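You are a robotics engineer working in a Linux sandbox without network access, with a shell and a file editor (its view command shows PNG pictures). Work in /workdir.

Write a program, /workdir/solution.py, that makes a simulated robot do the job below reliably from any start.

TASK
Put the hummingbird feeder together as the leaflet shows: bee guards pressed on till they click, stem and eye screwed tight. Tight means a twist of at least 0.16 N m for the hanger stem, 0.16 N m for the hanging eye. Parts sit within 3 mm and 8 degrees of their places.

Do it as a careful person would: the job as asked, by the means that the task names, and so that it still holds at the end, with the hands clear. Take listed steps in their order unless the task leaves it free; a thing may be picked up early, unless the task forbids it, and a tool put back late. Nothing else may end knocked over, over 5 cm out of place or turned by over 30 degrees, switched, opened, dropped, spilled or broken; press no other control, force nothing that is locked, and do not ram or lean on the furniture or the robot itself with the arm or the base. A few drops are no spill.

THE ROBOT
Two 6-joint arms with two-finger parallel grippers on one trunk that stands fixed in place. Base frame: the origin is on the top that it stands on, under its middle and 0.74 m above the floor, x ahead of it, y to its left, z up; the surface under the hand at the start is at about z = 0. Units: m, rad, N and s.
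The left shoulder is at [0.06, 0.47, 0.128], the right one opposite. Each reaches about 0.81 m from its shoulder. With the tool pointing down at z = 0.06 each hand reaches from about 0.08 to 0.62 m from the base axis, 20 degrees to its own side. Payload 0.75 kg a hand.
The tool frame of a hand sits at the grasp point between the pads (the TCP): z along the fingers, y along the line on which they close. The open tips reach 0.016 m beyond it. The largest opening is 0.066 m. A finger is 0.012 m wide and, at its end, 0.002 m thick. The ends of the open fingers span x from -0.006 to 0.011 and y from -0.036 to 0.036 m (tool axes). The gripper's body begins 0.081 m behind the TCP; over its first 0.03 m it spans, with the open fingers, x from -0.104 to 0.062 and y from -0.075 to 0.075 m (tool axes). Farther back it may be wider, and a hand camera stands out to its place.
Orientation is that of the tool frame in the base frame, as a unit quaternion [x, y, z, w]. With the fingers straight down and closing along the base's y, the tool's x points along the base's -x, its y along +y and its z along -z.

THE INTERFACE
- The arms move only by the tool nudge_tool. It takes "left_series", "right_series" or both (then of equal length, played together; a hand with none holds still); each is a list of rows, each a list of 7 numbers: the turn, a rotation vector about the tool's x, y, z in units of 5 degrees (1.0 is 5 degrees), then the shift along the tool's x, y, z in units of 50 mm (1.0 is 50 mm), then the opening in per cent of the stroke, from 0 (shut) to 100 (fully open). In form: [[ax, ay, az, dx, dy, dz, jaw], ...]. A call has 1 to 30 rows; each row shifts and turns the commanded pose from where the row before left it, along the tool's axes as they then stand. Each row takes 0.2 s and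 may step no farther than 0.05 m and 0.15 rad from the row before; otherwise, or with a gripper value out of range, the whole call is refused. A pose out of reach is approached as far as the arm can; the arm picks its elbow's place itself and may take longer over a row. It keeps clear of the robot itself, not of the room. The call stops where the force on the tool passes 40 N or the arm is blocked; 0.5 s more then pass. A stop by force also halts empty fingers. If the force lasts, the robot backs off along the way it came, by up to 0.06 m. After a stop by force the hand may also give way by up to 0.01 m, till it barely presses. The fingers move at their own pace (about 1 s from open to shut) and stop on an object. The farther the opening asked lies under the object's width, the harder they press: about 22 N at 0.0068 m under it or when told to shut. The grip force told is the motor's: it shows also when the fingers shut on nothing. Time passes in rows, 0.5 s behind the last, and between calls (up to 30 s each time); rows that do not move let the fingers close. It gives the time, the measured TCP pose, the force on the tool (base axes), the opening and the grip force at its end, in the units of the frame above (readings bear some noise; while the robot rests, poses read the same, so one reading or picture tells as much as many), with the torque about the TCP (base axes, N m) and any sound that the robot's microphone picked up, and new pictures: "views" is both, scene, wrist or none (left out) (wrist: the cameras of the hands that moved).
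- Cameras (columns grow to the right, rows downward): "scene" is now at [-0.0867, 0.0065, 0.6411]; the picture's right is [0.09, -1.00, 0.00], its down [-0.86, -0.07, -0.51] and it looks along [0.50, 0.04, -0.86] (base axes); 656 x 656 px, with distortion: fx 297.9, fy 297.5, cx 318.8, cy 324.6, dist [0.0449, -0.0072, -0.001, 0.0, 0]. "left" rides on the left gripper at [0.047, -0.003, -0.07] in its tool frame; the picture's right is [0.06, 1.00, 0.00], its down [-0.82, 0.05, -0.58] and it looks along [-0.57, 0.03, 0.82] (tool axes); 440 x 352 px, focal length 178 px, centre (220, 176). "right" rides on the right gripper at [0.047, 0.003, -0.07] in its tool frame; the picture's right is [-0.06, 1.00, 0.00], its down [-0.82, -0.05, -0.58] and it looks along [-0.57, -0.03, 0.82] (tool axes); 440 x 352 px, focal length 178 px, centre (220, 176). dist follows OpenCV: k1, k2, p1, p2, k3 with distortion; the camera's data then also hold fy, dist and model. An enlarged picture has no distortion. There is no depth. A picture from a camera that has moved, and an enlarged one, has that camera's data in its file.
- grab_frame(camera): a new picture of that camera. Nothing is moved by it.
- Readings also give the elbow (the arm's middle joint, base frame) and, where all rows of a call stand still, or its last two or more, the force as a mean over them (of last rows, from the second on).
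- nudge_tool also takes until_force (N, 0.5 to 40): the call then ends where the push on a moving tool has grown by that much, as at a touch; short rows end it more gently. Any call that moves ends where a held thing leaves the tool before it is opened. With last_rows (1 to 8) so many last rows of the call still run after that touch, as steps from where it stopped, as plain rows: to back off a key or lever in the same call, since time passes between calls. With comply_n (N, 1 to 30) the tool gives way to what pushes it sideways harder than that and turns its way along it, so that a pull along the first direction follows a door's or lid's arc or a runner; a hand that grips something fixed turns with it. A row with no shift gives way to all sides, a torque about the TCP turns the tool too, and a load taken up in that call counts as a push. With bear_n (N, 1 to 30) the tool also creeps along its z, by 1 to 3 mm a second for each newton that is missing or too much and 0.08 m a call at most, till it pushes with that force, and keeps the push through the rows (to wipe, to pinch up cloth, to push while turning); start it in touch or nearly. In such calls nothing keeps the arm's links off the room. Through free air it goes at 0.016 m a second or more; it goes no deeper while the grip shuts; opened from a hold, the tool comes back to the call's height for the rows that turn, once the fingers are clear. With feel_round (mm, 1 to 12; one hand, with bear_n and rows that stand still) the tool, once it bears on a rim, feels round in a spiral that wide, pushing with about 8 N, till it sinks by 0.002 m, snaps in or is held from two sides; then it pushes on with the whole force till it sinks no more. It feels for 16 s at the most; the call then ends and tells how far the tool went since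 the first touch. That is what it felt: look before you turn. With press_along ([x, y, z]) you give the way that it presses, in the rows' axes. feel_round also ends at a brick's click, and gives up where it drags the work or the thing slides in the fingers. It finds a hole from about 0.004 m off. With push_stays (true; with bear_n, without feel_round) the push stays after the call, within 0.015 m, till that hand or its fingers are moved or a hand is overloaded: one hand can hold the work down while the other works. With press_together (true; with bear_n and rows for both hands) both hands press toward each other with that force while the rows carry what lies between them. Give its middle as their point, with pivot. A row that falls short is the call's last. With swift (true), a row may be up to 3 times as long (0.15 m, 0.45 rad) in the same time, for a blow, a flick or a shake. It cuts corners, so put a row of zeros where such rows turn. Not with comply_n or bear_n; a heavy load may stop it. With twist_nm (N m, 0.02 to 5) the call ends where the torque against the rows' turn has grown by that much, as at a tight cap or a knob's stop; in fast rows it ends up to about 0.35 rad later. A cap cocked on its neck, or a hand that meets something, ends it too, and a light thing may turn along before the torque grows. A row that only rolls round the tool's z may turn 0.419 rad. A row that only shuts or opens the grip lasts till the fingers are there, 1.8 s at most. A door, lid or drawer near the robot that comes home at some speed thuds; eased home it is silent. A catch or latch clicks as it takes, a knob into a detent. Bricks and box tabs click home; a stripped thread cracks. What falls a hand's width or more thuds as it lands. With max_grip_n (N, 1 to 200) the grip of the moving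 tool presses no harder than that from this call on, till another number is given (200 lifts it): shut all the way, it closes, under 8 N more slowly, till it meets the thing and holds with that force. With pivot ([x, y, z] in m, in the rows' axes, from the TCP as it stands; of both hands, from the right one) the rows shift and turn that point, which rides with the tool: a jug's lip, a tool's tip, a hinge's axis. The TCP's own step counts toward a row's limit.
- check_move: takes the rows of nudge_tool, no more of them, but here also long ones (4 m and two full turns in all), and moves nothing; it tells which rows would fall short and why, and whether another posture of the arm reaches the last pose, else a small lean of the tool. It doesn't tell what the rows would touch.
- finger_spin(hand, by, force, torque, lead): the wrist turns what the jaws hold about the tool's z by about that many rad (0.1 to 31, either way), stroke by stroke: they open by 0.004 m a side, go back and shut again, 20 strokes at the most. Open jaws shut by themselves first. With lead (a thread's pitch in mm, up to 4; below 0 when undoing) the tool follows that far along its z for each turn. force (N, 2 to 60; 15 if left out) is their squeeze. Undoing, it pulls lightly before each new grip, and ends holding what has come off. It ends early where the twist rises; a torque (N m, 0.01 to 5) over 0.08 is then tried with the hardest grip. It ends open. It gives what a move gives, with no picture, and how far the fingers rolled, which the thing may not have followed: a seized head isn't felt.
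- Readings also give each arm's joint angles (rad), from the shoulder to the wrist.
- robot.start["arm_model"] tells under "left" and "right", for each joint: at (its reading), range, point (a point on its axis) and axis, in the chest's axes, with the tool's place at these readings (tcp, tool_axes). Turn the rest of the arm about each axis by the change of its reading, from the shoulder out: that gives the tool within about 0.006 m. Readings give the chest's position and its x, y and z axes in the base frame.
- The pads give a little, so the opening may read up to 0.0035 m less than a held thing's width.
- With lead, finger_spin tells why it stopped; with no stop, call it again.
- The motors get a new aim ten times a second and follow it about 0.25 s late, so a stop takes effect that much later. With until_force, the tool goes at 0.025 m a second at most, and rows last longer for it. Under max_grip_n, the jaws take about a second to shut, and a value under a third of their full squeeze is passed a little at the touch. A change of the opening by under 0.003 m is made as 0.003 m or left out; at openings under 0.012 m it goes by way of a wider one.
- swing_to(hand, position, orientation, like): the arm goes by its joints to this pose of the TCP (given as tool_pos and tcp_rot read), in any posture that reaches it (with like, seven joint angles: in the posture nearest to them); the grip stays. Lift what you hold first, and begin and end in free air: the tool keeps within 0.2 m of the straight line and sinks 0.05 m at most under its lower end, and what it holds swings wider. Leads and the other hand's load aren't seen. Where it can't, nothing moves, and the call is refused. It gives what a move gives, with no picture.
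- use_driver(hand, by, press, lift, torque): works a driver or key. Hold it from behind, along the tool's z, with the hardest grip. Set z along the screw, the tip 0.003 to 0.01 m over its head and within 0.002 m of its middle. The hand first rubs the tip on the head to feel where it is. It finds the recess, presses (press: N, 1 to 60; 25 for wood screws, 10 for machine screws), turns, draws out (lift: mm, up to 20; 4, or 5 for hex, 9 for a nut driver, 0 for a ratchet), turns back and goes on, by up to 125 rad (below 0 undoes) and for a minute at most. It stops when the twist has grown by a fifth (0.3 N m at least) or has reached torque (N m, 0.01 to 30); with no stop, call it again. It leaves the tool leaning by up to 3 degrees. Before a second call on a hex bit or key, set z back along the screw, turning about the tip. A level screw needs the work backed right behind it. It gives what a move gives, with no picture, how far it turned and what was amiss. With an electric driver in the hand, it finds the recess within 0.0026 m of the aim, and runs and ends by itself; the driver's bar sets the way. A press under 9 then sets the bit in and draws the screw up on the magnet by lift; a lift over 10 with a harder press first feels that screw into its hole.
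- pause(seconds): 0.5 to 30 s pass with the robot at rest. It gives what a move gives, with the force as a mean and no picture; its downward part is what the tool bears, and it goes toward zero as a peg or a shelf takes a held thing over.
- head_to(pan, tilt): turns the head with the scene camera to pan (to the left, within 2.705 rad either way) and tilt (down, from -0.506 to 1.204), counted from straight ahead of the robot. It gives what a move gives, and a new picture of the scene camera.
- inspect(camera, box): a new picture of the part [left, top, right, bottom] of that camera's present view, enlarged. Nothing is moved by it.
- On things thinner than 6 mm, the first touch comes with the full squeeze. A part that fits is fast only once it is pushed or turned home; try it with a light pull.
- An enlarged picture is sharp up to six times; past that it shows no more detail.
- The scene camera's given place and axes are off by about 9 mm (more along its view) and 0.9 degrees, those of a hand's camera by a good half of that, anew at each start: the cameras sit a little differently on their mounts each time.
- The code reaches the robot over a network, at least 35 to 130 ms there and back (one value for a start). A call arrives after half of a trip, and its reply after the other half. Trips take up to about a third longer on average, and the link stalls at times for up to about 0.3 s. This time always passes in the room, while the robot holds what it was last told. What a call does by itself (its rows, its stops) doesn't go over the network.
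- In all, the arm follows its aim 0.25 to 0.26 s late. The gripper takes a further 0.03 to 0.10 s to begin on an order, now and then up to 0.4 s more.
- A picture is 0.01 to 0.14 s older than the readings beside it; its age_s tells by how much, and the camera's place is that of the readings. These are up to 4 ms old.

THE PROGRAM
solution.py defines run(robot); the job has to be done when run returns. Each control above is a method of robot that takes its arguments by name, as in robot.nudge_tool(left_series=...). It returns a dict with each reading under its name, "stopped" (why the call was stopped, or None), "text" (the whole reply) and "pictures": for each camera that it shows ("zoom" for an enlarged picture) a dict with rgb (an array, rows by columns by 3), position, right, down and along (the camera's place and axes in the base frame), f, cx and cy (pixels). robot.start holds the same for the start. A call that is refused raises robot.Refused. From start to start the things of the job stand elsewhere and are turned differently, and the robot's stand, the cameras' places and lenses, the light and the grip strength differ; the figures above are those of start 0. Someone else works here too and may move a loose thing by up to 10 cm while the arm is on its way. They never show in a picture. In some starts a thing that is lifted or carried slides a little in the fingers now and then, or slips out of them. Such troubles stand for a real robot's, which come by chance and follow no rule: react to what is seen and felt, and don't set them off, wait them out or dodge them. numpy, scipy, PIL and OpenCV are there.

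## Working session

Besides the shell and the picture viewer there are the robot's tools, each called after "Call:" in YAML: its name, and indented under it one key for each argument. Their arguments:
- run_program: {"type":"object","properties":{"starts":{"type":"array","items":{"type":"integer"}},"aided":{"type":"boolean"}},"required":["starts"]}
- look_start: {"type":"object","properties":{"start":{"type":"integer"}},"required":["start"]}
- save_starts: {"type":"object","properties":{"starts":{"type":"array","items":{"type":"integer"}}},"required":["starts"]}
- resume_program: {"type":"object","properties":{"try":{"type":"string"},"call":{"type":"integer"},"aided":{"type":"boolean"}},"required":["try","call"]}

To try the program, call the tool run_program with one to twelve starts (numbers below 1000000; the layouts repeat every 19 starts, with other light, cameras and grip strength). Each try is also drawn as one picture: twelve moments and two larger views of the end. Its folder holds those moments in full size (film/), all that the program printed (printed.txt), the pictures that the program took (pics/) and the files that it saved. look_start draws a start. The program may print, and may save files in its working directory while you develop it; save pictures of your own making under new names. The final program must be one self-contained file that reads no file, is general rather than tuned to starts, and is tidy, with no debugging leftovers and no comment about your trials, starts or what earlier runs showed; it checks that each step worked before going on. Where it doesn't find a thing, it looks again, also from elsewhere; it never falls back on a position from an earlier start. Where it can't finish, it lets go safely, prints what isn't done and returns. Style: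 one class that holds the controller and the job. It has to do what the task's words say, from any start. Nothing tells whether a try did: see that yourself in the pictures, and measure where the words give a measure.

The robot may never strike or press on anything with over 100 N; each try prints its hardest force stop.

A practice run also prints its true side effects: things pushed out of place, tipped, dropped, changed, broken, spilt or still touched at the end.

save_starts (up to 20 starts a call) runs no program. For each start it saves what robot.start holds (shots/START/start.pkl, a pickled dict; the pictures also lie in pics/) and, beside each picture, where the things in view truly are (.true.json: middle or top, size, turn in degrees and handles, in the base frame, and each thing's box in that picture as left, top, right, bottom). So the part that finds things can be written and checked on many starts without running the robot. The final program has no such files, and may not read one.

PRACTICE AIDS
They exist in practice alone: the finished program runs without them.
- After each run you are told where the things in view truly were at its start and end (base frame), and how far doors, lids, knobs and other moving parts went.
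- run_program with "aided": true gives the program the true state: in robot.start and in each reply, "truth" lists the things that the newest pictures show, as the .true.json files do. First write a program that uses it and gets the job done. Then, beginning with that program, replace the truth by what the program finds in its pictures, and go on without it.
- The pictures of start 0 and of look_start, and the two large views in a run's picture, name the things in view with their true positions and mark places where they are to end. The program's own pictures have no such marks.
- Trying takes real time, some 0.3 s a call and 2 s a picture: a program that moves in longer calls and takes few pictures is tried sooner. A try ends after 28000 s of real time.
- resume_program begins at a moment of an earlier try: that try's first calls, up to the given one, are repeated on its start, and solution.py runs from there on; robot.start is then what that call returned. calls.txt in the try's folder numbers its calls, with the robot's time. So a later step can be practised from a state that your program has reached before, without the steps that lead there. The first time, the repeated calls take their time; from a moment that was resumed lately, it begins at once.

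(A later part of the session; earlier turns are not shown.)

```bash
cd /workdir && wc -l src/*.py dev.py && cat src/a_geometry.py
```

```text
  301 src/a_geometry.py
  233 src/b_vision.py
  680 src/c_class.py
  156 src/d_job.py
  254 src/e_fit.py
  123 src/f_steps.py
  176 dev.py
 1923 total
"""Puts the hummingbird feeder together as its leaflet shows.

The parts are found by their colour and outline.  One Kalman filter holds the poses of all parts
and the errors of the cameras and arms, and every picture refines it.  Grasps and paths are planned
on a height map of the table, and each step is checked by sight and feel before the next begins.
"""
from contextlib import suppress
from itertools import islice, product
from types import SimpleNamespace as Record

import cv2
import numpy as np
from scipy.spatial.distance import cdist
from scipy.spatial.transform import Rotation

MM = 0.001
DEG = np.pi / 180
X, Y, Z = 0, 1, 2


def require(condition, trouble):
    if not condition:
        raise RuntimeError(trouble)


# ---------------------------------------------------------------- rigid motions (4 x 4, stackable)

def shift(offset):
    offset = np.asarray(offset, float)
    T = np.tile(np.eye(4), offset.shape[:-1] + (1, 1))
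    T[..., :3, 3] = offset
    return T


def rise(height):
    return shift([0, 0, height])


def turn(axis, angle):
    angle = np.asarray(angle, float)
    T = np.tile(np.eye(4), angle.shape + (1, 1))
    a, b = (axis + 1) % 3, (axis + 2) % 3
    T[..., a, a] = T[..., b, b] = np.cos(angle)
    T[..., b, a], T[..., a, b] = np.sin(angle), -np.sin(angle)
    return T


def inverse(T):
    return np.linalg.inv(T)


def step(twist):
    """The motion of a shift (first three numbers) and a rotation vector (last three)."""
    T = shift(twist[:3])
    T[:3, :3] = Rotation.from_rotvec(twist[3:]).as_matrix()
    return T


def gap(A, B):
    """The twist that leads from A to B, in A's axes."""
    D = inverse(A) @ B
    return np.concatenate([D[..., :3, 3], Rotation.from_matrix(D[..., :3, :3]).as_rotvec()], -1)


def adjoint(T):
    R = T[:3, :3]
    return np.block([[R, np.cross(T[:3, 3], R.T).T], [np.zeros((3, 3)), R]])


def carry(T, points):
    return points @ np.swapaxes(T[..., :3, :3], -1, -2) + T[..., None, :3, 3]


def spread(T, sigma):
    """The covariance, in T's axes, of errors that are given along the base axes."""
    A = np.kron(np.eye(2), T[:3, :3].T)
    return A @ np.diag(np.square(sigma)) @ A.T


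def heading(vector):
    return np.arctan2(vector[..., 1], vector[..., 0])


def lean(T):
    """The angle between a frame's z axis and the vertical."""
    return np.arccos(np.clip(T[..., 2, 2], -1, 1))


def apart(a, b):
    """The distance of two places, seen from above."""
    return np.linalg.norm(np.asarray(a)[..., :2] - np.asarray(b)[..., :2], axis=-1)


def wrap(angle, period=2 * np.pi):
    return (angle + period / 2) % period - period / 2


# ---------------------------------------------------------------- the arms

SHOULDERS = {"left": (0.06, 0.47, 0.128), "right": (0.06, -0.47, 0.128)}
UPPER_ARM, FOREARM, HAND = (0.06, 0, 0.3), 0.3, 0.1998
JOINT_AXES = (Z, Y, Y, X, Y, X)
JOINT_LOW = np.array([-1.1, -1.7, 0.55, -2.6, 0.25, -2.9])  # of the right arm; the left one mirrors it
JOINT_HIGH = np.array([1.315, 1.12, 2.9, 2.6, 2.08, 2.9])
RESERVE = np.array([0.01, 0.08, 0.2, 0.08, 0.08, 0.08])  # beyond these limits, for getting out of a pose
# How far each joint stays behind its aim, in rad: a fixed part, and one for each metre of stretch.
SAG = np.array([[0, 9, -9, 0, 0, 0], [0, -64, 0, 0, 0, 0]]) * 0.001
FRICTION = np.array([[6, 0, 6, 3.5, 3, 5], [0, 24, 0, 0, 0, 0]]) * 0.001
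STIFFNESS = 200.0  # of shoulder and elbow, N m per rad
DOWN = turn(Y, np.pi)
STROKE = 66 * MM
PLAY = 16 * MM  # how much wider than a part the fingers open
PAD_X, TIP_Z = 3 * MM, 16 * MM  # the middle of the fingertips, in the tool frame


def links(side, q):
    """The frames of the six joints and of the tool."""
    offsets = (shift(SHOULDERS[side]), np.eye(4), shift(UPPER_ARM) @ turn(Y, -np.pi / 2),
               shift([FOREARM, 0, 0]), np.eye(4), np.eye(4))
    frames, T = [], np.eye(4)
    for j, (offset, axis) in enumerate(zip(offsets, JOINT_AXES)):
        T = T @ offset @ turn(axis, q[..., j])
        frames.append(T)
    return frames + [T @ turn(Y, np.pi / 2) @ rise(HAND)]


def forward(side, q):
    return links(side, q)[-1]


def backward(side, T):
    """The joint angles for a tool pose, elbow up."""
    wrist = T[..., :3, 3] - HAND * T[..., :3, 2] - SHOULDERS[side]
    upper, crook = np.hypot(UPPER_ARM[0], UPPER_ARM[2]), np.arctan2(UPPER_ARM[0], UPPER_ARM[2])
    span = (wrist ** 2).sum(-1) - upper ** 2 - FOREARM ** 2
    bend = np.arccos(np.clip(span / (2 * upper * FOREARM), -1, 1))
    swing = heading(wrist)
    pitch = (np.arctan2(np.hypot(wrist[..., 0], wrist[..., 1]), wrist[..., 2]) - crook
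             - np.arctan2(FOREARM * np.sin(bend), upper + FOREARM * np.cos(bend)))
    M = turn(Y, np.pi / 2 - pitch - bend - crook) @ turn(Z, -swing) @ T @ turn(Y, -np.pi / 2)
    return np.stack([swing, pitch, bend + crook, np.arctan2(M[..., 1, 0], -M[..., 2, 0]),
                     np.arccos(np.clip(M[..., 0, 0], -1, 1)),
                     np.arctan2(M[..., 0, 1], M[..., 0, 2])], -1)


def reachable(side, q, reserve=0):
    q = q * [-1 if side == "left" else 1, 1, 1, 1, 1, 1]
    return ((q > JOINT_LOW - reserve) & (q < JOINT_HIGH + reserve)).all(-1)


def spares_robot(side, T):
    """Whether the robot lets a tool come this near to the arm's base and to the camera's pole."""
    body, *knuckles = np.moveaxis(carry(T, np.array([[-20, 0, -70], [0, 20, -30], [0, -20, -30]]) * MM), -2, 0)
    return (apart(body, SHOULDERS[side]) > 0.195) & (apart(knuckles, (0, 0)) > 0.092).all(0)


def levers(side, q):
    """How a turn of each joint moves the TCP, one joint a row."""
    *frames, tool = links(side, q)
    return np.array([np.cross(T[:3, axis], (tool - T)[:3, 3]) for T, axis in zip(frames, JOINT_AXES)])


def box_faces(low, high, pitch):
    """Points on the faces of a box given in mm."""
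    axes = [np.linspace(a, b, int((b - a) / pitch) + 2) for a, b in zip(low, high)]
    points = np.stack(np.meshgrid(*axes), -1).reshape(-1, 3)
    return points[((points == low) | (points == high)).any(1)] * MM


GRIPPER_PIECES = [box_faces((-28, -75, -112), (32, 75, -81), 18),
                  box_faces((-106, -25, -135), (62, 25, -81), 18),
                  box_faces((30, -20, -81), (62, 20, -60), 18),
                  box_faces((-45, -45, -235), (45, 45, -112), 30)]
GRIPPER_BODY = np.concatenate(GRIPPER_PIECES)
FOREARM_BODY = box_faces((0, -35, -35), (300, 35, 35), 35)
FINGER_SECTIONS = np.array([  # z, least x, greatest x, inner y, outer y
    [16, -2, 8, 0, 2], [-20, -14.5, 15, 3.5, 18.5], [-45, -20, 23, 5, 42], [-81, -22, 24, 0, 42]])


def fingers(width):
    """The cross sections of both fingers: [finger, section, point, xyz]."""
    depth = np.r_[0, 0.15, 0.3, 0.45, 0.6, 0.8, 1, 1.3, 1.6, 2, 2.5, 3]
    z, x0, x1, y0, y1 = (np.interp(depth, range(4), column) * MM for column in FINGER_SECTIONS.T)
    one = np.stack([np.c_[x0 + (x1 - x0) * a, y + width / 2, z]
                    for a in np.linspace(0, 1, 5) for y in (y0, y1)], 1)
    return np.stack([one, one * [1, -1, 1]])


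# ---------------------------------------------------------------- the parts (sizes in mm)

def turned(profile, at=(0, 0), sides=32):
    """The corners of a convex piece with these (radius, height) pairs."""
    a = np.arange(sides) * 2 * np.pi / sides
    return np.concatenate([np.c_[at[0] + r * np.cos(a), at[1] + r * np.sin(a), np.full(sides, z)]
                           for r, z in profile])


def around(piece, count, phase=0):
    return list(carry(turn(Z, phase + np.arange(count) * 2 * np.pi / count), piece))


def hoop(radius, tube, count):
    section = turned([(tube, 0)], (radius, 0), 12)[:, [0, 2, 1]]
    return around(np.r_[section, carry(turn(Z, 2 * np.pi / count), section)], count)


def solid(colour, sharp, rough=()):
    """A shape of convex pieces.  The outline of the rough ones is trusted less."""
    pieces = list(sharp) + list(rough)
    ends = np.cumsum([0] + [len(piece) for piece in pieces])
    points = np.concatenate(pieces) * MM
    low, high = points.min(0), points.max(0)
    return Record(colour=colour, points=points, pieces=[slice(*e) for e in zip(ends, ends[1:])],
                  trust=np.where(np.arange(len(points)) < ends[len(sharp)], 1, 0.15),
                  middle=(low + high) / 2, radius=(high - low).max() / 2, top=high[2])


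PEG_CIRCLE, DECK = 57.8, 3.4  # where the cover's pegs stand
STUD = turned([(2.85, 29), (2.85, 62.2), (1.9, 63.2)], sides=16)
POST = turned([(9.84, 3.6), (9.84, 28.8)])
BOWL = turned([(62, 0), (78.6, 20), (78.9, 29.1)], sides=60)
SHAPES = {
    "dish": solid("warm", [POST, STUD]),
    "bowl": solid("white", [BOWL]),
    "stud": solid("gold", [turned([(2.85, 52.5), (2.85, 62.2), (1.9, 63.2)], sides=16)]),
    "tip": solid("gold", [turned([(2.83, 78.5), (2.83, 86.9), (1.9, 87.9)], sides=16)]),
    "cover": solid(
        "red",
        [turned([(82.8, 0), (82.8, 3.4)], sides=90), turned([(19, 0), (19, 23)])]
        + around(box_faces((80, -2.93, 0), (100.6, 2.93, 3.2), 30) / MM, 5, 36 * DEG),
        around(turned([(3.9, 0), (3.9, 25), (2.5, 28)], (PEG_CIRCLE, 0), 12), 5)
        + [piece + [0, 0, 2.5] for piece in hoop(100.64, 2.85, 40)]),
    "flower": solid(
        "white",
        [turned([(9.59, 0), (9.59, 15)])]
        + around(np.r_[turned([(9.97, 15)], (8.44, 0)), turned([(9.1, 8.07)], (7.9, 0))], 5, 18 * DEG)),
    "guard": solid("gold", [turned([(8.04, 0), (8.04, 9.75), (5.63, 14.7), (1, 16)])]),
    "moat": solid("red", [turned([(25.9, 0), (25.9, 20.9)], sides=60), turned([(6.5, 1), (6.5, 24)])]),
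    "stem": solid("gold", [turned([(12.41, 0), (12.41, 15.7)]), turned([(6.07, 1), (6.07, 54)]),
                           turned([(8.7, 50), (8.7, 54)]),
                           turned([(2.83, 50), (2.83, 86.9), (1.9, 87.9)], sides=16)]),
    "eye": solid("gold", [turned([(10.65, 0), (10.65, 13.3)]), turned([(7.8, 1), (7.8, 17.6)])]
                 + [piece[:, [0, 2, 1]] + [0, 0, 32.68] for piece in hoop(14.37, 2.91, 24)]),
}


def kind_of_part(count, weight, period, grips, topples=(), base=None, seat=None, entry=0, hover=0, threaded=False):
    """weight: in N.  period: the turn about its axis after which a part looks the same (0: round).
    grips: for each lean at which it can rest, (height on the axis, distance from the fingertips, width).
    topples: leans from which it falls upright.  base, seat: where it belongs.
    entry: how far above the seat it meets its peg or rod.  hover: how far above that it is aimed."""
    return Record(**locals())


KINDS = {
    "dish": kind_of_part(1, 2.5, 0, {0: (19, 11, 19.7)}),
    "cover": kind_of_part(1, 1.2, 72, {0: (14, 7, 38)}, (), "dish", (0, 0, 29), 34.2, 16),
    "flower": kind_of_part(5, 0, 72, {0: (11.5, 9, 35.5), 90: (11.5, 6, 36), 180: (11.5, 2, 35.5)}, (20, 90, 100),
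                           "cover", (PEG_CIRCLE, 0, DECK), 24.6, 17),
    "guard": kind_of_part(5, 0, 0, {0: (7, 3.5, 16), 90: (6, 6, 16), 180: (5, 4, 16)}, (15, 25, 95, 105),
                          "cover", (PEG_CIRCLE, 0, 18.4), 9.6, 17),
    "stem": kind_of_part(1, 0.8, 0, {0: (9, 5.5, 24.8), 96: (33, 7, 12.1)}, (), "dish", (0, 0, 52), 11.2, 35, True),
    "moat": kind_of_part(1, 0.2, 0, {0: (13, 8, 51.8), 90: (11, 8, 51.8)}, (20,), "stem", (0, 0, 54), 33.9, 17),
    "eye": kind_of_part(1, 0.3, 180, {0: (8, 4.5, 21.3), 104: (32.7, 4, 34.5)}, (), "stem", (0, 0, 78), 9.9, 35, True),
}


def posture(kind, T):
    """Of the leans at which a part can rest, the nearest to that of T, in degrees."""
    return min(KINDS[kind].grips, key=lambda tilt: abs(tilt * DEG - lean(T)))


def lies(kind, T):
    return posture(kind, T) % 180 > 0


def resting(kind, place, yaw, tilt=0, spin=90):
    """The pose of a part on the table with its middle over a place, its axis leaning toward yaw."""
    T = turn(Z, yaw * DEG) @ turn(Y, tilt * DEG) @ turn(Z, spin * DEG)
    shape = SHAPES[kind]
    lowest = carry(T, shape.points)[..., 2].min(-1) if tilt else 0
    middle = carry(T, shape.middle[None])[..., 0, :]
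    middle[..., 2] = lowest
    return shift(place - middle) @ T


def grasps(kind, T, tilt=0, skew=0):
    """The tool poses that grip a part at T, and the width that they grip.  tilt: about the line on which
    the fingers close.  skew: about the axis of the round piece by which a lying part is taken."""
    height, depth, width = np.array(KINDS[kind].grips[posture(kind, T)]) * MM
    if lies(kind, T):
        yaws = heading(T[:3, 2]) + np.array([0, np.pi])
    else:
        yaws = heading(T[:3, 0]) + np.arange(0, 360, {"flower": 36, "eye": 180}.get(kind, 15)) * DEG
    across = 0 if KINDS[kind].threaded and not lies(kind, T) else -PAD_X  # a screw goes on the wrist's axis
    poses = (shift((T @ rise(height))[:3, 3]) @ turn(Z, yaws) @ turn(Z if kind == "eye" else X, skew * DEG)
             @ DOWN @ turn(Y, tilt * DEG) @ shift([across, 0, depth - TIP_Z]))
    tips = carry(poses, fingers(width + PLAY)[:, 0].reshape(-1, 3))[..., 2].min(-1)
    floor = carry(T, SHAPES[kind].points)[:, 2].min() + 1.5 * MM
    poses[:, 2, 3] += np.maximum(floor - tips, 0)
    return poses, width
```

```bash
cd /workdir && cat src/c_class.py
```

```text
# ---------------------------------------------------------------- the controller and the job

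SLACK = np.r_[[0.25 * MM] * 3, [0.1 * DEG] * 3]  # what the model of an arm leaves unexplained
FIT_ERROR = np.r_[[0.08 * MM] * 3, [0.15 * DEG] * 3]  # what no fit of an outline gets below
WORK_PLACE = np.array([0.26, 0, 0])  # from here both arms reach all round the feeder
TOP_PLACE = np.array([0.225, 0, 0])  # and from here up to its top
WORK_ROOM = 0.13
SLIDE = np.r_[[0.7 * MM] * 3, [1.2 * DEG] * 3]  # how far a part may creep in the fingers
TILTS = (0, 12, -12, 24, -24, 36, -36, 46, -46)
STAND_UP_TILTS = (34, 38, 30)
SKEWS = (0, 11, -11, 22, -22)
ROLLS = np.linspace(-2.75, 2.75, 56)
SEATED_TWIST = 0.07
TIGHT_TWISTS = (0.23, 0.23, 0.23, 0.22, 0.21, 0.2, 0.19, 0.18)  # stroke by stroke, in case the fingers slip
PECKS = 5
TRIES = 10
COLOURS = ("red", "gold", "white")


def off_work_place(places):
    return np.minimum(apart(places, WORK_PLACE), apart(places, TOP_PLACE))


class Feeder:
    """Finds the parts, drives both arms and builds the feeder."""

    def __init__(self, robot):
        self.robot = robot
        self.P = np.zeros((0, 0))
        self.head = self.node(None, np.eye(4), np.zeros(6))
        self.scene = self.camera("scene", self.head, np.eye(4), 10 * MM, 0.9 * DEG)
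        self.arms = [self.new_arm(side) for side in SHOULDERS]
        self.parts = [self.node(None, np.eye(4), np.zeros(6), kind=kind, shape=SHAPES[kind],
                                known=False, fitted=False, snug=False, secure=False, bearer=None, seat=None)
                      for kind, spec in KINDS.items() for _ in range(spec.count)]
        self.dish, self.cover, self.stem = self.parts[0], self.parts[1], self.parts[-3]
        self.fixed_heights = robot_heights()
        self.sounds, self.stopped = [], ""
        self.setbacks, self.dice = 0, np.random.default_rng(0)

    # ------------------------------------------------------------ the filter

    def allot(self, sigma):
        """Adds unknowns with these standard deviations to the filter."""
        size = len(self.P)
        self.P = np.pad(self.P, (0, len(sigma)))
        self.P[size:, size:] = np.diag(np.square(sigma))
        return slice(size, len(self.P))

    def node(self, parent, T, sigma, **more):
        """A frame whose pose on its parent is estimated."""
        return Record(parent=parent, T=T, columns=self.allot(sigma), side=None, **more)

    def camera(self, name, parent, T, off_place, off_axes):
        picture = self.robot.start["pictures"][name]
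        lens = view_of(picture, None)
        return self.node(parent, T, [off_place] * 3 + [off_axes] * 3, name=name,
                         f=lens.f, centre=lens.centre, size=lens.size)

    def new_arm(self, side):
        read = self.read_tool(side, self.robot.start)
        q = backward(side, read)
        arm = Record(side=side, q=q, aim=q, bias=np.zeros(6), base=np.zeros(3),
                     opening=STROKE, width=self.robot.start[side + "_width"], parked=False,
                     angles=self.robot.start[side + "_joint angles"],
                     mount=inverse(read) @ camera_pose(self.robot.start["pictures"][side]),
                     columns=self.allot([0.012] * 3 + [0.05] * 3 + [0.012, 0.008, 0.006]))
        arm.tool = self.node(arm, np.eye(4), SLACK)
        arm.camera = self.camera(side, arm.tool, arm.mount, 5 * MM, 0.5 * DEG)
        return arm

    def pose(self, node):
        if node is None:
            return np.eye(4)
        if node.side:
            return shift(node.base) @ forward(node.side, node.q + node.bias)
        return self.pose(node.parent) @ node.T

    def place(self, part):
        return carry(self.pose(part), part.shape.middle[None])[0]

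    def sensitivity(self, node):
        """How each unknown moves a frame, as twists in the base frame."""
        if node is not None and not node.side:
            G = self.sensitivity(node.parent)
            G[:, node.columns] += adjoint(self.pose(node))
            return G
        G = np.zeros((6, len(self.P)))
        if node is not None:
            frames = links(node.side, node.q + node.bias)
            joints = [adjoint(shift(node.base) @ T)[:, 3 + axis] for T, axis in zip(frames, JOINT_AXES)]
            G[:, node.columns] = np.c_[np.transpose(joints), np.eye(6, 3)]
        return G

    def relation(self, node, other):
        """A frame's pose as seen from another, and how each unknown changes it."""
        T = self.pose(node)
        return (inverse(self.pose(other)) @ T,
                adjoint(inverse(T)) @ (self.sensitivity(node) - self.sensitivity(other)))

    def absorb(self, J, H, pull, floor):
        """Takes in a measurement of the twist J x, unless it is too surprising."""
        soften = np.linalg.inv(np.eye(6) + H @ np.diag(floor ** 2))
        H, pull, cross = soften @ H, soften @ pull, self.P @ J.T
        blend = np.linalg.inv(np.eye(6) + H @ J @ cross)
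        change = cross @ blend @ pull
        if (blend @ pull) @ (J @ change) > 36:
            return False
        self.P -= cross @ blend @ H @ cross.T
        self.P = (self.P + self.P.T) / 2 + np.diag((0.01 * change) ** 2)
        for arm in self.arms:
            arm.bias, arm.base = arm.bias + change[arm.columns][:6], arm.base + change[arm.columns][6:]
        for node in self.nodes():
            node.T = node.T @ step(change[node.columns])
        return True

    def nodes(self):
        return [self.scene] + [n for arm in self.arms for n in (arm.tool, arm.camera)] + self.parts

    def loosen(self, node, sigma):
        """Allows for a shift and turn of about this size, along the base axes."""
        self.P[node.columns, node.columns] += spread(self.pose(node), sigma)

    def assume(self, part, parent, T, sigma):
        """Forgets what was known of a part and puts it at T on a parent."""
        part.parent, part.T, part.known = parent, T, True
        self.P[part.columns], self.P[:, part.columns] = 0, 0
        self.loosen(part, sigma)

    @staticmethod
    def forget(part):
        part.parent = None
        part.known = part.fitted = part.snug = part.secure = False

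    def attach(self, part, parent):
        """From now on the part moves with this parent."""
        A = np.eye(len(self.P))
        part.T, A[part.columns] = self.relation(part, parent)
        part.parent, self.P = parent, A @ self.P @ A.T

    # ------------------------------------------------------------ looking

    def picture(self, camera, middle=None, extent=0.0):
        """A picture, or an enlarged one of this many pixels round a pixel."""
        if middle is None or extent > 0.9 * camera.size[1]:
            picture = self.robot.grab_frame(camera=camera.name)["pictures"][camera.name]
        else:
            half = camera.size / 2 * max(extent / camera.size[1], 1 / 6)
            middle = np.clip(middle, half, camera.size - half)
            box = [int(edge) for edge in np.r_[middle - half, middle + half]]
            picture = self.robot.inspect(camera=camera.name, box=box)["pictures"]["zoom"]
        for arm in self.arms:
            if camera is arm.camera:
                arm.q = backward(arm.side, camera_pose(picture) @ inverse(arm.mount))
        return view_of(picture, camera)

    def close_up(self, camera, *parts, margin=12 * MM):
        """An enlarged picture that just holds these parts."""
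        points = np.concatenate([carry(self.relation(part, camera)[0], part.shape.points) for part in parts])
        pixels = project(camera, points)
        low, high = pixels.min(0), pixels.max(0)
        extent = (high - low).max() + 2 * margin * camera.f / points[:, 2].mean()
        return self.picture(camera, (low + high) / 2, extent)

    def hidden(self, view, part):
        """The pixels in which the arms, higher parts or parts of its own colour may hide a part."""
        mask = blank(view)
        to_camera, level = inverse(self.pose(view.camera)), self.place(part)[2]
        for other in sorted(self.parts, key=lambda other: self.place(other)[2]):
            if other.known and other.columns != part.columns and other is not part.parent:
                hides = self.place(other)[2] > level or other.shape.colour == part.shape.colour
                silhouette(view, other.shape, to_camera @ self.pose(other), mask, int(hides))
        for arm in self.arms:
            pieces = [np.concatenate(pair) for finger in fingers(arm.width) for pair in zip(finger, finger[1:])]
            if view.camera is self.scene:
                forearm = inverse(self.pose(arm.tool)) @ links(arm.side, arm.q)[2]
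                pieces += GRIPPER_PIECES + [carry(forearm, FOREARM_BODY)]
            for piece in pieces:
                points = carry(to_camera @ self.pose(arm.tool), piece)
                if points[:, 2].min() > 5 * MM:
                    paint(mask, project(view, points))
        return grown(mask, int(2 + 0.5 * MM * view.f / self.relation(part, view.camera)[0][2, 3].clip(0.07)))

    def measure(self, view, part, window=None, variants=(np.eye(4),)):
        """Fits a part's outline near its expected place; None if the picture shows too little of that."""
        expected, J = self.relation(part, view.camera)
        middle = carry(expected, part.shape.middle[None])[0]
        if middle[2] < 0.03:
            return None
        hidden = self.hidden(view, part)
        if len(outline(view, part.shape, expected, hidden)[0]) < 14:
            return None
        scale = view.f / middle[2]
        floor = FIT_ERROR + np.r_[[0.1 / scale] * 3, [0.1 / scale / part.shape.radius] * 3]
        doubt = J @ self.P @ J.T + np.diag(floor ** 2)
        if window is None:
            across = (expected[:3, :3] @ adjoint(shift(-part.shape.middle))[:3])
            across = np.c_[np.eye(2), -middle[:2] / middle[2]] @ across
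            window = 3.2 * np.sqrt(np.linalg.eigvalsh(across @ doubt @ across.T)[-1])
        start = expected
        if window * scale > 2 + 0.5 * MM * scale or len(variants) > 1:
            start = match_silhouette(view, part.shape, expected @ np.array(variants), window * scale, hidden)[1]
        fit = fit_outline(view, part.shape, start, expected, doubt, hidden)
        fit.J, fit.floor = J, floor
        return fit

    def observe(self, view, part, *search):
        """Looks for a part where it is expected.  True: found, and the filter has learnt from it;
        False: it isn't there; None: the picture doesn't show enough of that place."""
        fit = self.measure(view, part, *search)
        return fit and bool(fit.share > 0.5 and self.absorb(fit.J, fit.H, fit.pull, fit.floor))

    def tint(self, view, part):
        """How much of a part's place in a picture has its colour; None if little of it is in view."""
        T = self.relation(part, view.camera)[0]
        middle = project(view, carry(T, part.shape.middle[None])[0])
        whole = silhouette(view, part.shape, T, blank(view)) > 0
        visible = whole & (self.hidden(view, part) == 0)
        if ((middle > 0) & (middle < view.size)).all() and visible.sum() > max(0.15 * whole.sum(), 12):
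            return colour_map(view, part.shape.colour)[visible].mean()
        return None

    def looks_seated(self, view, part):
        """Whether a picture shows a part on the feeder; None if it can't tell."""
        tint = self.tint(view, part)
        return None if tint is None else bool(tint > 0.4)

    def track_feeder(self, camera, slide, spin):
        """Finds the feeder after it may have shifted and turned by about this much.  Gives the picture."""
        self.loosen(self.cover, self.on_table(self.cover, self.pose(self.cover), slide, spin))
        turns = turn(Z, np.arange(-1, 1.01, 1 / 12) * min(3 * spin, 36 * DEG))
        view = self.close_up(camera, self.cover, margin=12 * MM + 3 * slide)
        require(self.observe(view, self.cover, 3 * slide, turns), "the feeder isn't where it was seen")
        return view

    def in_sight(self, camera, poses, places):
        """Which places a hand camera at these poses shows clear of the open fingers."""
        points = carry(inverse(poses), places)
        u, v = np.moveaxis(project(camera, points) / camera.size, -1, 0)
        return ((points[..., 2] > 0.06) & (points[..., 2] < 0.35) & (abs(u - 0.5) < 0.45) & (v > 0.06)
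                & ((v < 0.38) | (abs(u - 0.5) < 0.11) & (v < 0.8)))

    def bulk(self, part):
        return SHAPES["bowl"] if part is self.dish else SHAPES[part.kind]

    def loose_parts(self):
        return [part for part in self.parts if part.known and part.parent is None]

    def look_around(self, arm):
        """Corrects the arm's model by the parts that its camera shows, the loneliest part first."""
        parts = self.loose_parts()
        places = np.array([self.place(part) for part in parts])
        seen = self.in_sight(arm.camera, self.pose(arm.camera), places)

        def loneliness(k):
            return min([apart(places[k], places[j]) for j, other in enumerate(parts)
                        if j != k and other.shape.colour == parts[k].shape.colour] + [1])

        order = [parts[k] for k in sorted(np.flatnonzero(seen), key=loneliness, reverse=True)]
        view = self.picture(arm.camera)
        before = self.P.copy(), arm.bias, arm.base, [node.T for node in self.nodes()]
        for first in range(min(3, len(order))):
            results = [self.observe(view, part) for part in order[first:] + order[:first]]
            if results.count(True) >= 2 * results.count(False):
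                return
            self.P, arm.bias, arm.base = before[0].copy(), before[1], before[2]
            for node, T in zip(self.nodes(), before[3]):
                node.T = T

    def calibrate(self, arm):
        """Shows the hand camera a few groups of parts, each time with another turn of the wrist."""
        self.take_turn(arm)
        chart = self.chart()
        spots = MAP_PLACES[::16, ::16].reshape(-1, 2)
        spots = spots[(abs(apart(spots, SHOULDERS[arm.side]) - 0.38) < 0.12) & (spots[:, 0] > 0.15)]
        bearings = heading(spots - SHOULDERS[arm.side][:2])
        for yaw, tilt in ((0, 0), (70, -20), (140, 0), (-60, 20), (-130, -15)):
            poses = (shift(np.c_[spots, np.full(len(spots), 0.14)]) @ turn(Z, bearings + yaw * DEG)
                     @ DOWN @ turn(Y, tilt * DEG))
            parts = self.loose_parts()
            seen = self.in_sight(arm.camera, poses @ arm.camera.T, np.array([self.place(p) for p in parts]))
            cost = 3 * apart(spots, self.pose(arm.tool)[:3, 3]) - 2 * np.sqrt(seen.sum(1))
            best = self.cheapest(arm, poses, cost, STROKE, chart, roomy=True)
            if best is not None:
                self.travel(arm, poses[best], chart)
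                self.look_around(arm)

    # ------------------------------------------------------------ finding the parts

    def turn_head(self, pan, tilt):
        picture = self.robot.head_to(pan=pan, tilt=tilt)["pictures"]["scene"]
< truncated lines 294-404 >
... self.free_seats(part.kind, [0])
            for part.seat in seats if part.kind == self.next_kind() else ():
                self.assume(part, part.bearer, part.seat, np.zeros(6))
                if self.looks_seated(view, part):
                    self.count_as_seated(part)
                    break
                self.forget(part)

    def survey(self):
        """Looks over the table, with the arms out of the way, until all parts are known.
        Where the scene camera doesn't show them all, the hand cameras search too."""
        for arm in self.arms:
            self.park(arm)
        for pan, tilt in ((0, 1.05), (0.35, 0.9), (-0.35, 0.9)):
            view = self.turn_head(pan, tilt)
            if not pan and not self.cover.known:
                self.fixed_heights = np.maximum(robot_heights(), leaflet_heights(view, self.pose(self.scene)))
            if not pan and self.cover.fitted:
                self.take_stock()
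            for part in self.loose_parts():
                tint = self.tint(view, part)
                part.known = part.fitted or tint is None or tint > 0.25
            self.search(view)
            if not self.missing():
                return
        for arm in self.arms:
            shoulder = SHOULDERS[arm.side]
            self.take_turn(arm)
            for inward, stretch, yaw in ((0, 0.35, 0), (35, 0.45, 0), (55, 0.45, -70), (70, 0.35, 0)):
                side = -np.sign(shoulder[1]) * DEG
                self.travel(arm, shift(shoulder) @ turn(Z, side * inward) @ shift([stretch, 0, 0.06])
                            @ turn(Z, side * yaw) @ DOWN, self.chart())
                self.search(self.picture(arm.camera))
                if not self.missing():
                    return
        raise RuntimeError("not found: " + ", ".join(part.kind for part in self.missing()))

    # ------------------------------------------------------------ moving

    @staticmethod
    def read_tool(side, reply):
        T = shift(reply[side + "_tool_pos"])
        T[:3, :3] = Rotation.from_quat(reply[side + "_tcp_rot"]).as_matrix()
        return T

    def take_readings(self, reply):
        for arm in self.arms:
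            q = backward(arm.side, self.read_tool(arm.side, reply))
            keep, columns = np.exp(-abs(q - arm.q).max() / 0.3), arm.tool.columns
            arm.tool.T = step(keep * gap(np.eye(4), arm.tool.T))
            self.P[columns] *= keep
            self.P[:, columns] *= keep
            self.P[columns, columns] += (1 - keep ** 2) * np.diag(SLACK ** 2)
            arm.q, arm.width, arm.angles = q, reply[arm.side + "_width"], reply[arm.side + "_joint angles"]
        self.sounds += str(reply.get("heard", "")).replace(",", " ").split()
        return reply

    def joints(self, arm, T):
        """The joint readings at which the tool truly stands at T."""
        return backward(arm.side, shift(-arm.base) @ T @ inverse(arm.tool.T)) - arm.bias

    def aim_for(self, arm, q, sense=0, force=0.0):
        """Where to aim the joints so that, coming in this sense, they stop at q and press down so hard."""
        lever, held = levers(arm.side, q), self.load(arm)
        force -= KINDS[held.kind].weight if held else 0
        return (q + np.array([1, np.linalg.norm(lever[0])]) @ (SAG + sense * FRICTION)
                - force * lever[:, 2] * [0, 1, 1, 0, 0, 0] / STIFFNESS)

    def take_command(self, arm):
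        """Makes the arm's command known, by giving it one that keeps the arm where it is."""
        arm.aim = self.aim_for(arm, arm.q)
        T = forward(arm.side, arm.aim)
        with suppress(self.robot.Refused):
            self.take_readings(self.robot.swing_to(hand=arm.side, position=T[:3, 3].tolist(), like=list(arm.angles),
                                                   orientation=Rotation.from_matrix(T[:3, :3]).as_quat().tolist()))

    def send(self, arm, aims, **options):
        """Commands these joint angles, one row each unless the step is too long.  It ends early
        where the arm falls short or meets the twist that the options name."""
        path = [arm.aim]
        for aim in aims:
            twist, change = gap(*forward(arm.side, np.array([path[-1], aim]))), aim - path[-1]
            angle = max(np.linalg.norm(twist[3:]), abs(change).max())
            count = int(max(np.linalg.norm(twist[:3]) / 0.047, angle / (0.14 if change[:5].any() else 0.41))) + 1
            path += list(np.linspace(path[-1], aim, count + 1)[1:])
        for first in range(0, len(path) - 1, 30):
            poses = forward(arm.side, np.array(path[first:first + 31]))
            steps = gap(poses[:-1], poses[1:]).round(9)
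            rows = np.c_[steps[:, 3:] / (5 * DEG), steps[:, :3] / 0.05, np.full(len(steps), min(arm.opening / STROKE, 1) * 100)]
            reply = self.take_readings(self.robot.nudge_tool(**{arm.side + "_series": rows.tolist()}, **options))
            arm.aim, held = path[first + len(rows)], self.load(arm)
            self.stopped, short = reply["stopped"] or "", "out of reach" in reply["text"]
            for other in self.arms if self.stopped else [arm] if short else []:
                self.take_command(other)
            if held and (arm.width < 2 * MM or "left the tool" in self.stopped):
                self.lose(held)
            require(not self.stopped or "twist_nm" in options and "torque" in self.stopped, self.stopped)
            if self.stopped or short:
                return

    def lose(self, part):
        if part.fitted:
            self.count_as_seated(part)
        else:
            self.forget(part)
        raise RuntimeError(f"the {part.kind} has slipped out of the fingers")

    def follow(self, arm, goals):
        """Goes through these joint readings, one row each, aiming past them by what sag and friction take."""
        aims, reached, sense = [], arm.q, np.zeros(6)
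        for goal in goals:
            moves = abs(goal - reached) > 0.0012
            sense, reached = np.where(moves, np.sign(goal - reached), sense), np.where(moves, goal, reached)
            aims.append(self.aim_for(arm, goal, sense))
        self.send(arm, aims + aims[-1:])

    def drive(self, arm, path, pace):
        """Follows a path of joint readings, starting and ending gently."""
        path = np.vstack([arm.q, path])
        poses = forward(arm.side, path)
        steps = gap(poses[:-1], poses[1:])
        length = np.maximum(np.linalg.norm(steps[:, :3], axis=1) / 0.04, np.linalg.norm(steps[:, 3:], axis=1) / 0.125)
        length = np.r_[0, np.cumsum(length + 1e-9)] / pace
        speeds = [0.3]
        while sum(speeds) < length[-1]:
            ramp = 0.3 + 0.35 * np.arange(len(speeds) + 1)
            speeds = np.minimum(np.minimum(ramp, ramp[::-1]), 1)
        times = np.cumsum(speeds) / sum(speeds) * length[-1]
        self.follow(arm, np.transpose([np.interp(times, length, column) for column in path.T]))

    def glide(self, arm, T, pace=1.0):
        """Moves the tool to T in a straight line."""
        here = self.pose(arm.tool)
        twist = gap(here, T)
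        self.drive(arm, self.joints(arm, np.array([here @ step(twist * k / 6) for k in range(1, 7)])), pace)

    def settle(self, arm, T, sideways, upward):
        """Moves the tool to T and corrects until it reads within these distances of it.  The last
        millimetres are left to shoulder and wrist; a joint that sticks is urged on harder."""
        urge = np.zeros(6)
        for _ in range(5):
            off, before = (T - self.pose(arm.tool))[:3, 3], arm.q
            if np.hypot(*off[:2]) < sideways and abs(off[2]) < upward:
                break
            if np.hypot(*off[:2]) > 4 * MM or abs(off[2]) > 8 * MM:
                self.glide(arm, T, pace=0.5)
            else:
                change = self.fine_move(arm, off, [upward, sideways, sideways])
                self.follow(arm, [arm.q + change + urge * np.sign(change)])
                urge = np.where(abs(arm.q - before) < 0.4 * abs(change), urge + 0.003, 0)

    def confirm(self, arm, T, tolerance):
        require(np.linalg.norm((self.pose(arm.tool) - T)[:3, 3]) < tolerance, "the hand hasn't got to its aim")

    def fine_move(self, arm, offset, tolerances):
        """The turns of shoulder and wrist that shift the tool, less those too small to be worth it."""
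        lever = levers(arm.side, arm.q)[[1, 3, 4]]
        change = np.linalg.solve(lever.T, offset)
        change *= abs(change) * np.linalg.norm(lever, axis=1) > 0.6 * np.array(tolerances)
        return np.r_[0, change[0], 0, change[1:], 0]

    def push(self, arm, force):
        """Presses straight down with about this force."""
        aim = self.aim_for(arm, arm.q, np.array([0, 1, 1, 0, 0, 0]), force)
        self.send(arm, np.linspace(arm.aim, aim, int(abs(aim - arm.aim).max() / 0.02) + 2)[1:])

    def set_jaw(self, arm, opening):
        arm.opening = opening
        self.send(arm, [arm.aim])

    def load(self, arm):
        return next((part for part in self.parts if part.known and part.parent is arm.tool), None)

    def chart(self, *ignored):
        """The heights of all that stands on the table, with three sizes of margin."""
        pieces = []
        for part in self.parts:
            if part.known and not any(part is other for other in ignored + tuple(map(self.load, self.arms))):
                for shape in (SHAPES["dish"], SHAPES["bowl"]) if part is self.dish else (part.shape,):
                    points = carry(self.pose(part), shape.points)
                    pieces += [points[piece] for piece in shape.pieces]
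        heights = np.zeros_like(self.fixed_heights)
        for piece in sorted(pieces, key=lambda points: points[:, 2].max()):
            paint(heights, (piece[:, :2] - MAP_CORNER) / CELL, float(piece[:, 2].max()))
        heights = np.maximum(heights, self.fixed_heights)
        return Record(tight=grown(heights, 1) + 0.5 * MM, wide=grown(heights, 4) + 6 * MM,
                      roomy=grown(heights, 8) + 14 * MM)

    def clearance(self, arm, q, opening, chart, roomy=False):
        """How high fingers, gripper and forearm stand over the chart at these joint readings."""
        frames = shift(arm.base) @ np.array(links(arm.side, q + arm.bias))
        tips, held = fingers(min(opening, STROKE)).reshape(-1, 3), self.load(arm)
        if held and roomy:
            tips = np.r_[tips, carry(held.T, self.bulk(held).points[::5])]
        bodies = ((carry(frames[-1], tips), chart.roomy if roomy else chart.tight),
                  (carry(frames[-1], GRIPPER_BODY), chart.wide), (carry(frames[2], FOREARM_BODY), chart.wide))
        return np.stack([(points[..., 2] - look_up(heights, points)).min(-1) for points, heights in bodies], -1)

    def is_clear(self, arm, q, opening, chart, roomy=False, least=0):
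        """Whether the arm touches nothing at these joint readings; roomy: with room for travel."""
        return (spares_robot(arm.side, forward(arm.side, q))
                & (self.clearance(arm, q, opening, chart, roomy) > least).all(-1))

    def present_clearance(self, arm, opening, chart):
        """The clearance that a way has to keep: none is asked beyond what the arm has now."""
        return np.minimum(self.clearance(arm, arm.q, opening, chart) - MM, 0)

    def feasible(self, arm, poses, cost, opening, chart, roomy=False, lift=0.0):
        """Which of these tool poses the arm can take, and leave by lifting, the cheapest first."""
        q = self.joints(arm, np.array([poses, rise(lift / 2) @ poses, rise(lift) @ poses]))
        order = np.flatnonzero(reachable(arm.side, q).all(0) & np.isfinite(cost))
        order = order[np.argsort(cost[order], kind="stable")]
        for first in range(0, len(order), 24):
            batch = order[first:first + 24]
            yield from batch[self.is_clear(arm, q[:, batch], opening, chart, roomy).all(0)]

    def cheapest(self, *arguments, **options):
        return next(self.feasible(*arguments, **options), None)

    def effort(self, arm, poses):
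        """About how many seconds the arm needs to get to these tool poses."""
        seconds = abs((self.joints(arm, poses) - arm.q) * [2.5, 2.5, 2, 1.7, 1.7, 1.7]).max(-1)
        return seconds + 4 * self.whim(len(poses))

    def whim(self, count):
        """A share of chance in the costs after repeated setbacks, so that other ways get tried."""
        return max(self.setbacks - 1, 0) * self.dice.random(count)

    def way_to(self, arm, T, chart, leeway):
        """Joint readings that lead to a tool pose, over and round what is in the way; or None.
        Only within the leeway of its ends may the way be narrow."""
        shoulder, goal = np.array(SHOULDERS[arm.side]), self.joints(arm, T)
        ends, opening = forward(arm.side, np.array([arm.q, goal]))[:, :3, 3], max(arm.width, arm.opening)
        least = self.present_clearance(arm, opening, chart)

        def detours(pose):
            inward = np.r_[shoulder[:2] - pose[:2, 3], 0] / apart(shoulder, pose[:3, 3])
            offsets = [inward * pull + [ahead, 0, up] for up in (0, 0.03, 0.06, 0.1, 0.15)
                       for pull, ahead in ((0, 0), (0.06, 0), (0.14, 0), (0, 0.1), (0, -0.08))]
            q = self.joints(arm, shift(offsets) @ pose)
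            return q[reachable(arm.side, q, RESERVE)]

        def between(a, b):
            return np.linspace(a, b, int(abs((b - a) * [1, 1, 1, 0.5, 0.5, 0.3]).max() / 0.025) + 2)

        def is_free(a, b):
            path = between(a, b)
            away = cdist(forward(arm.side, path)[:, :3, 3], ends).min(1)
            return (self.is_clear(arm, path[away > leeway], opening, chart, True).all()
                    and self.is_clear(arm, path[away > 0.004], opening, chart, False, least).all())

        outs = [arm.q] + [q for q in detours(self.pose(arm.tool)) if is_free(arm.q, q)]
        ins = [q for q in detours(T) if is_free(q, goal)]
        ways = sorted(([arm.q, a, b, goal] for a in outs for b in ins),
                      key=lambda way: np.linalg.norm(np.diff(way, axis=0), axis=1).sum())
        return next((np.vstack(list(map(between, way, way[1:]))) for way in ways if is_free(*way[1:3])), None)

    def travel(self, arm, T, chart):
        ways = (self.way_to(arm, T, chart, leeway) for leeway in (0.015, 0.035, 0.07, 0.14))
        way = next((way for way in ways if way is not None), None)
        require(way is not None, "there is no free way")
        arm.parked = False
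        self.drive(arm, way, pace=0.8 if self.load(arm) else 1.0)
        self.confirm(arm, T, 20 * MM)

    def park(self, arm):
        """Brings an arm out of the other's way and out of the scene camera's view."""
        if not arm.parked:
            home = shift([0.28, SHOULDERS[arm.side][1], 0.25]) @ DOWN
            self.travel(arm, home, self.chart())
            arm.parked = True

    def other(self, arm):
        return self.arms[arm is self.arms[0]]

    def take_turn(self, arm):
        self.park(self.other(arm))
```

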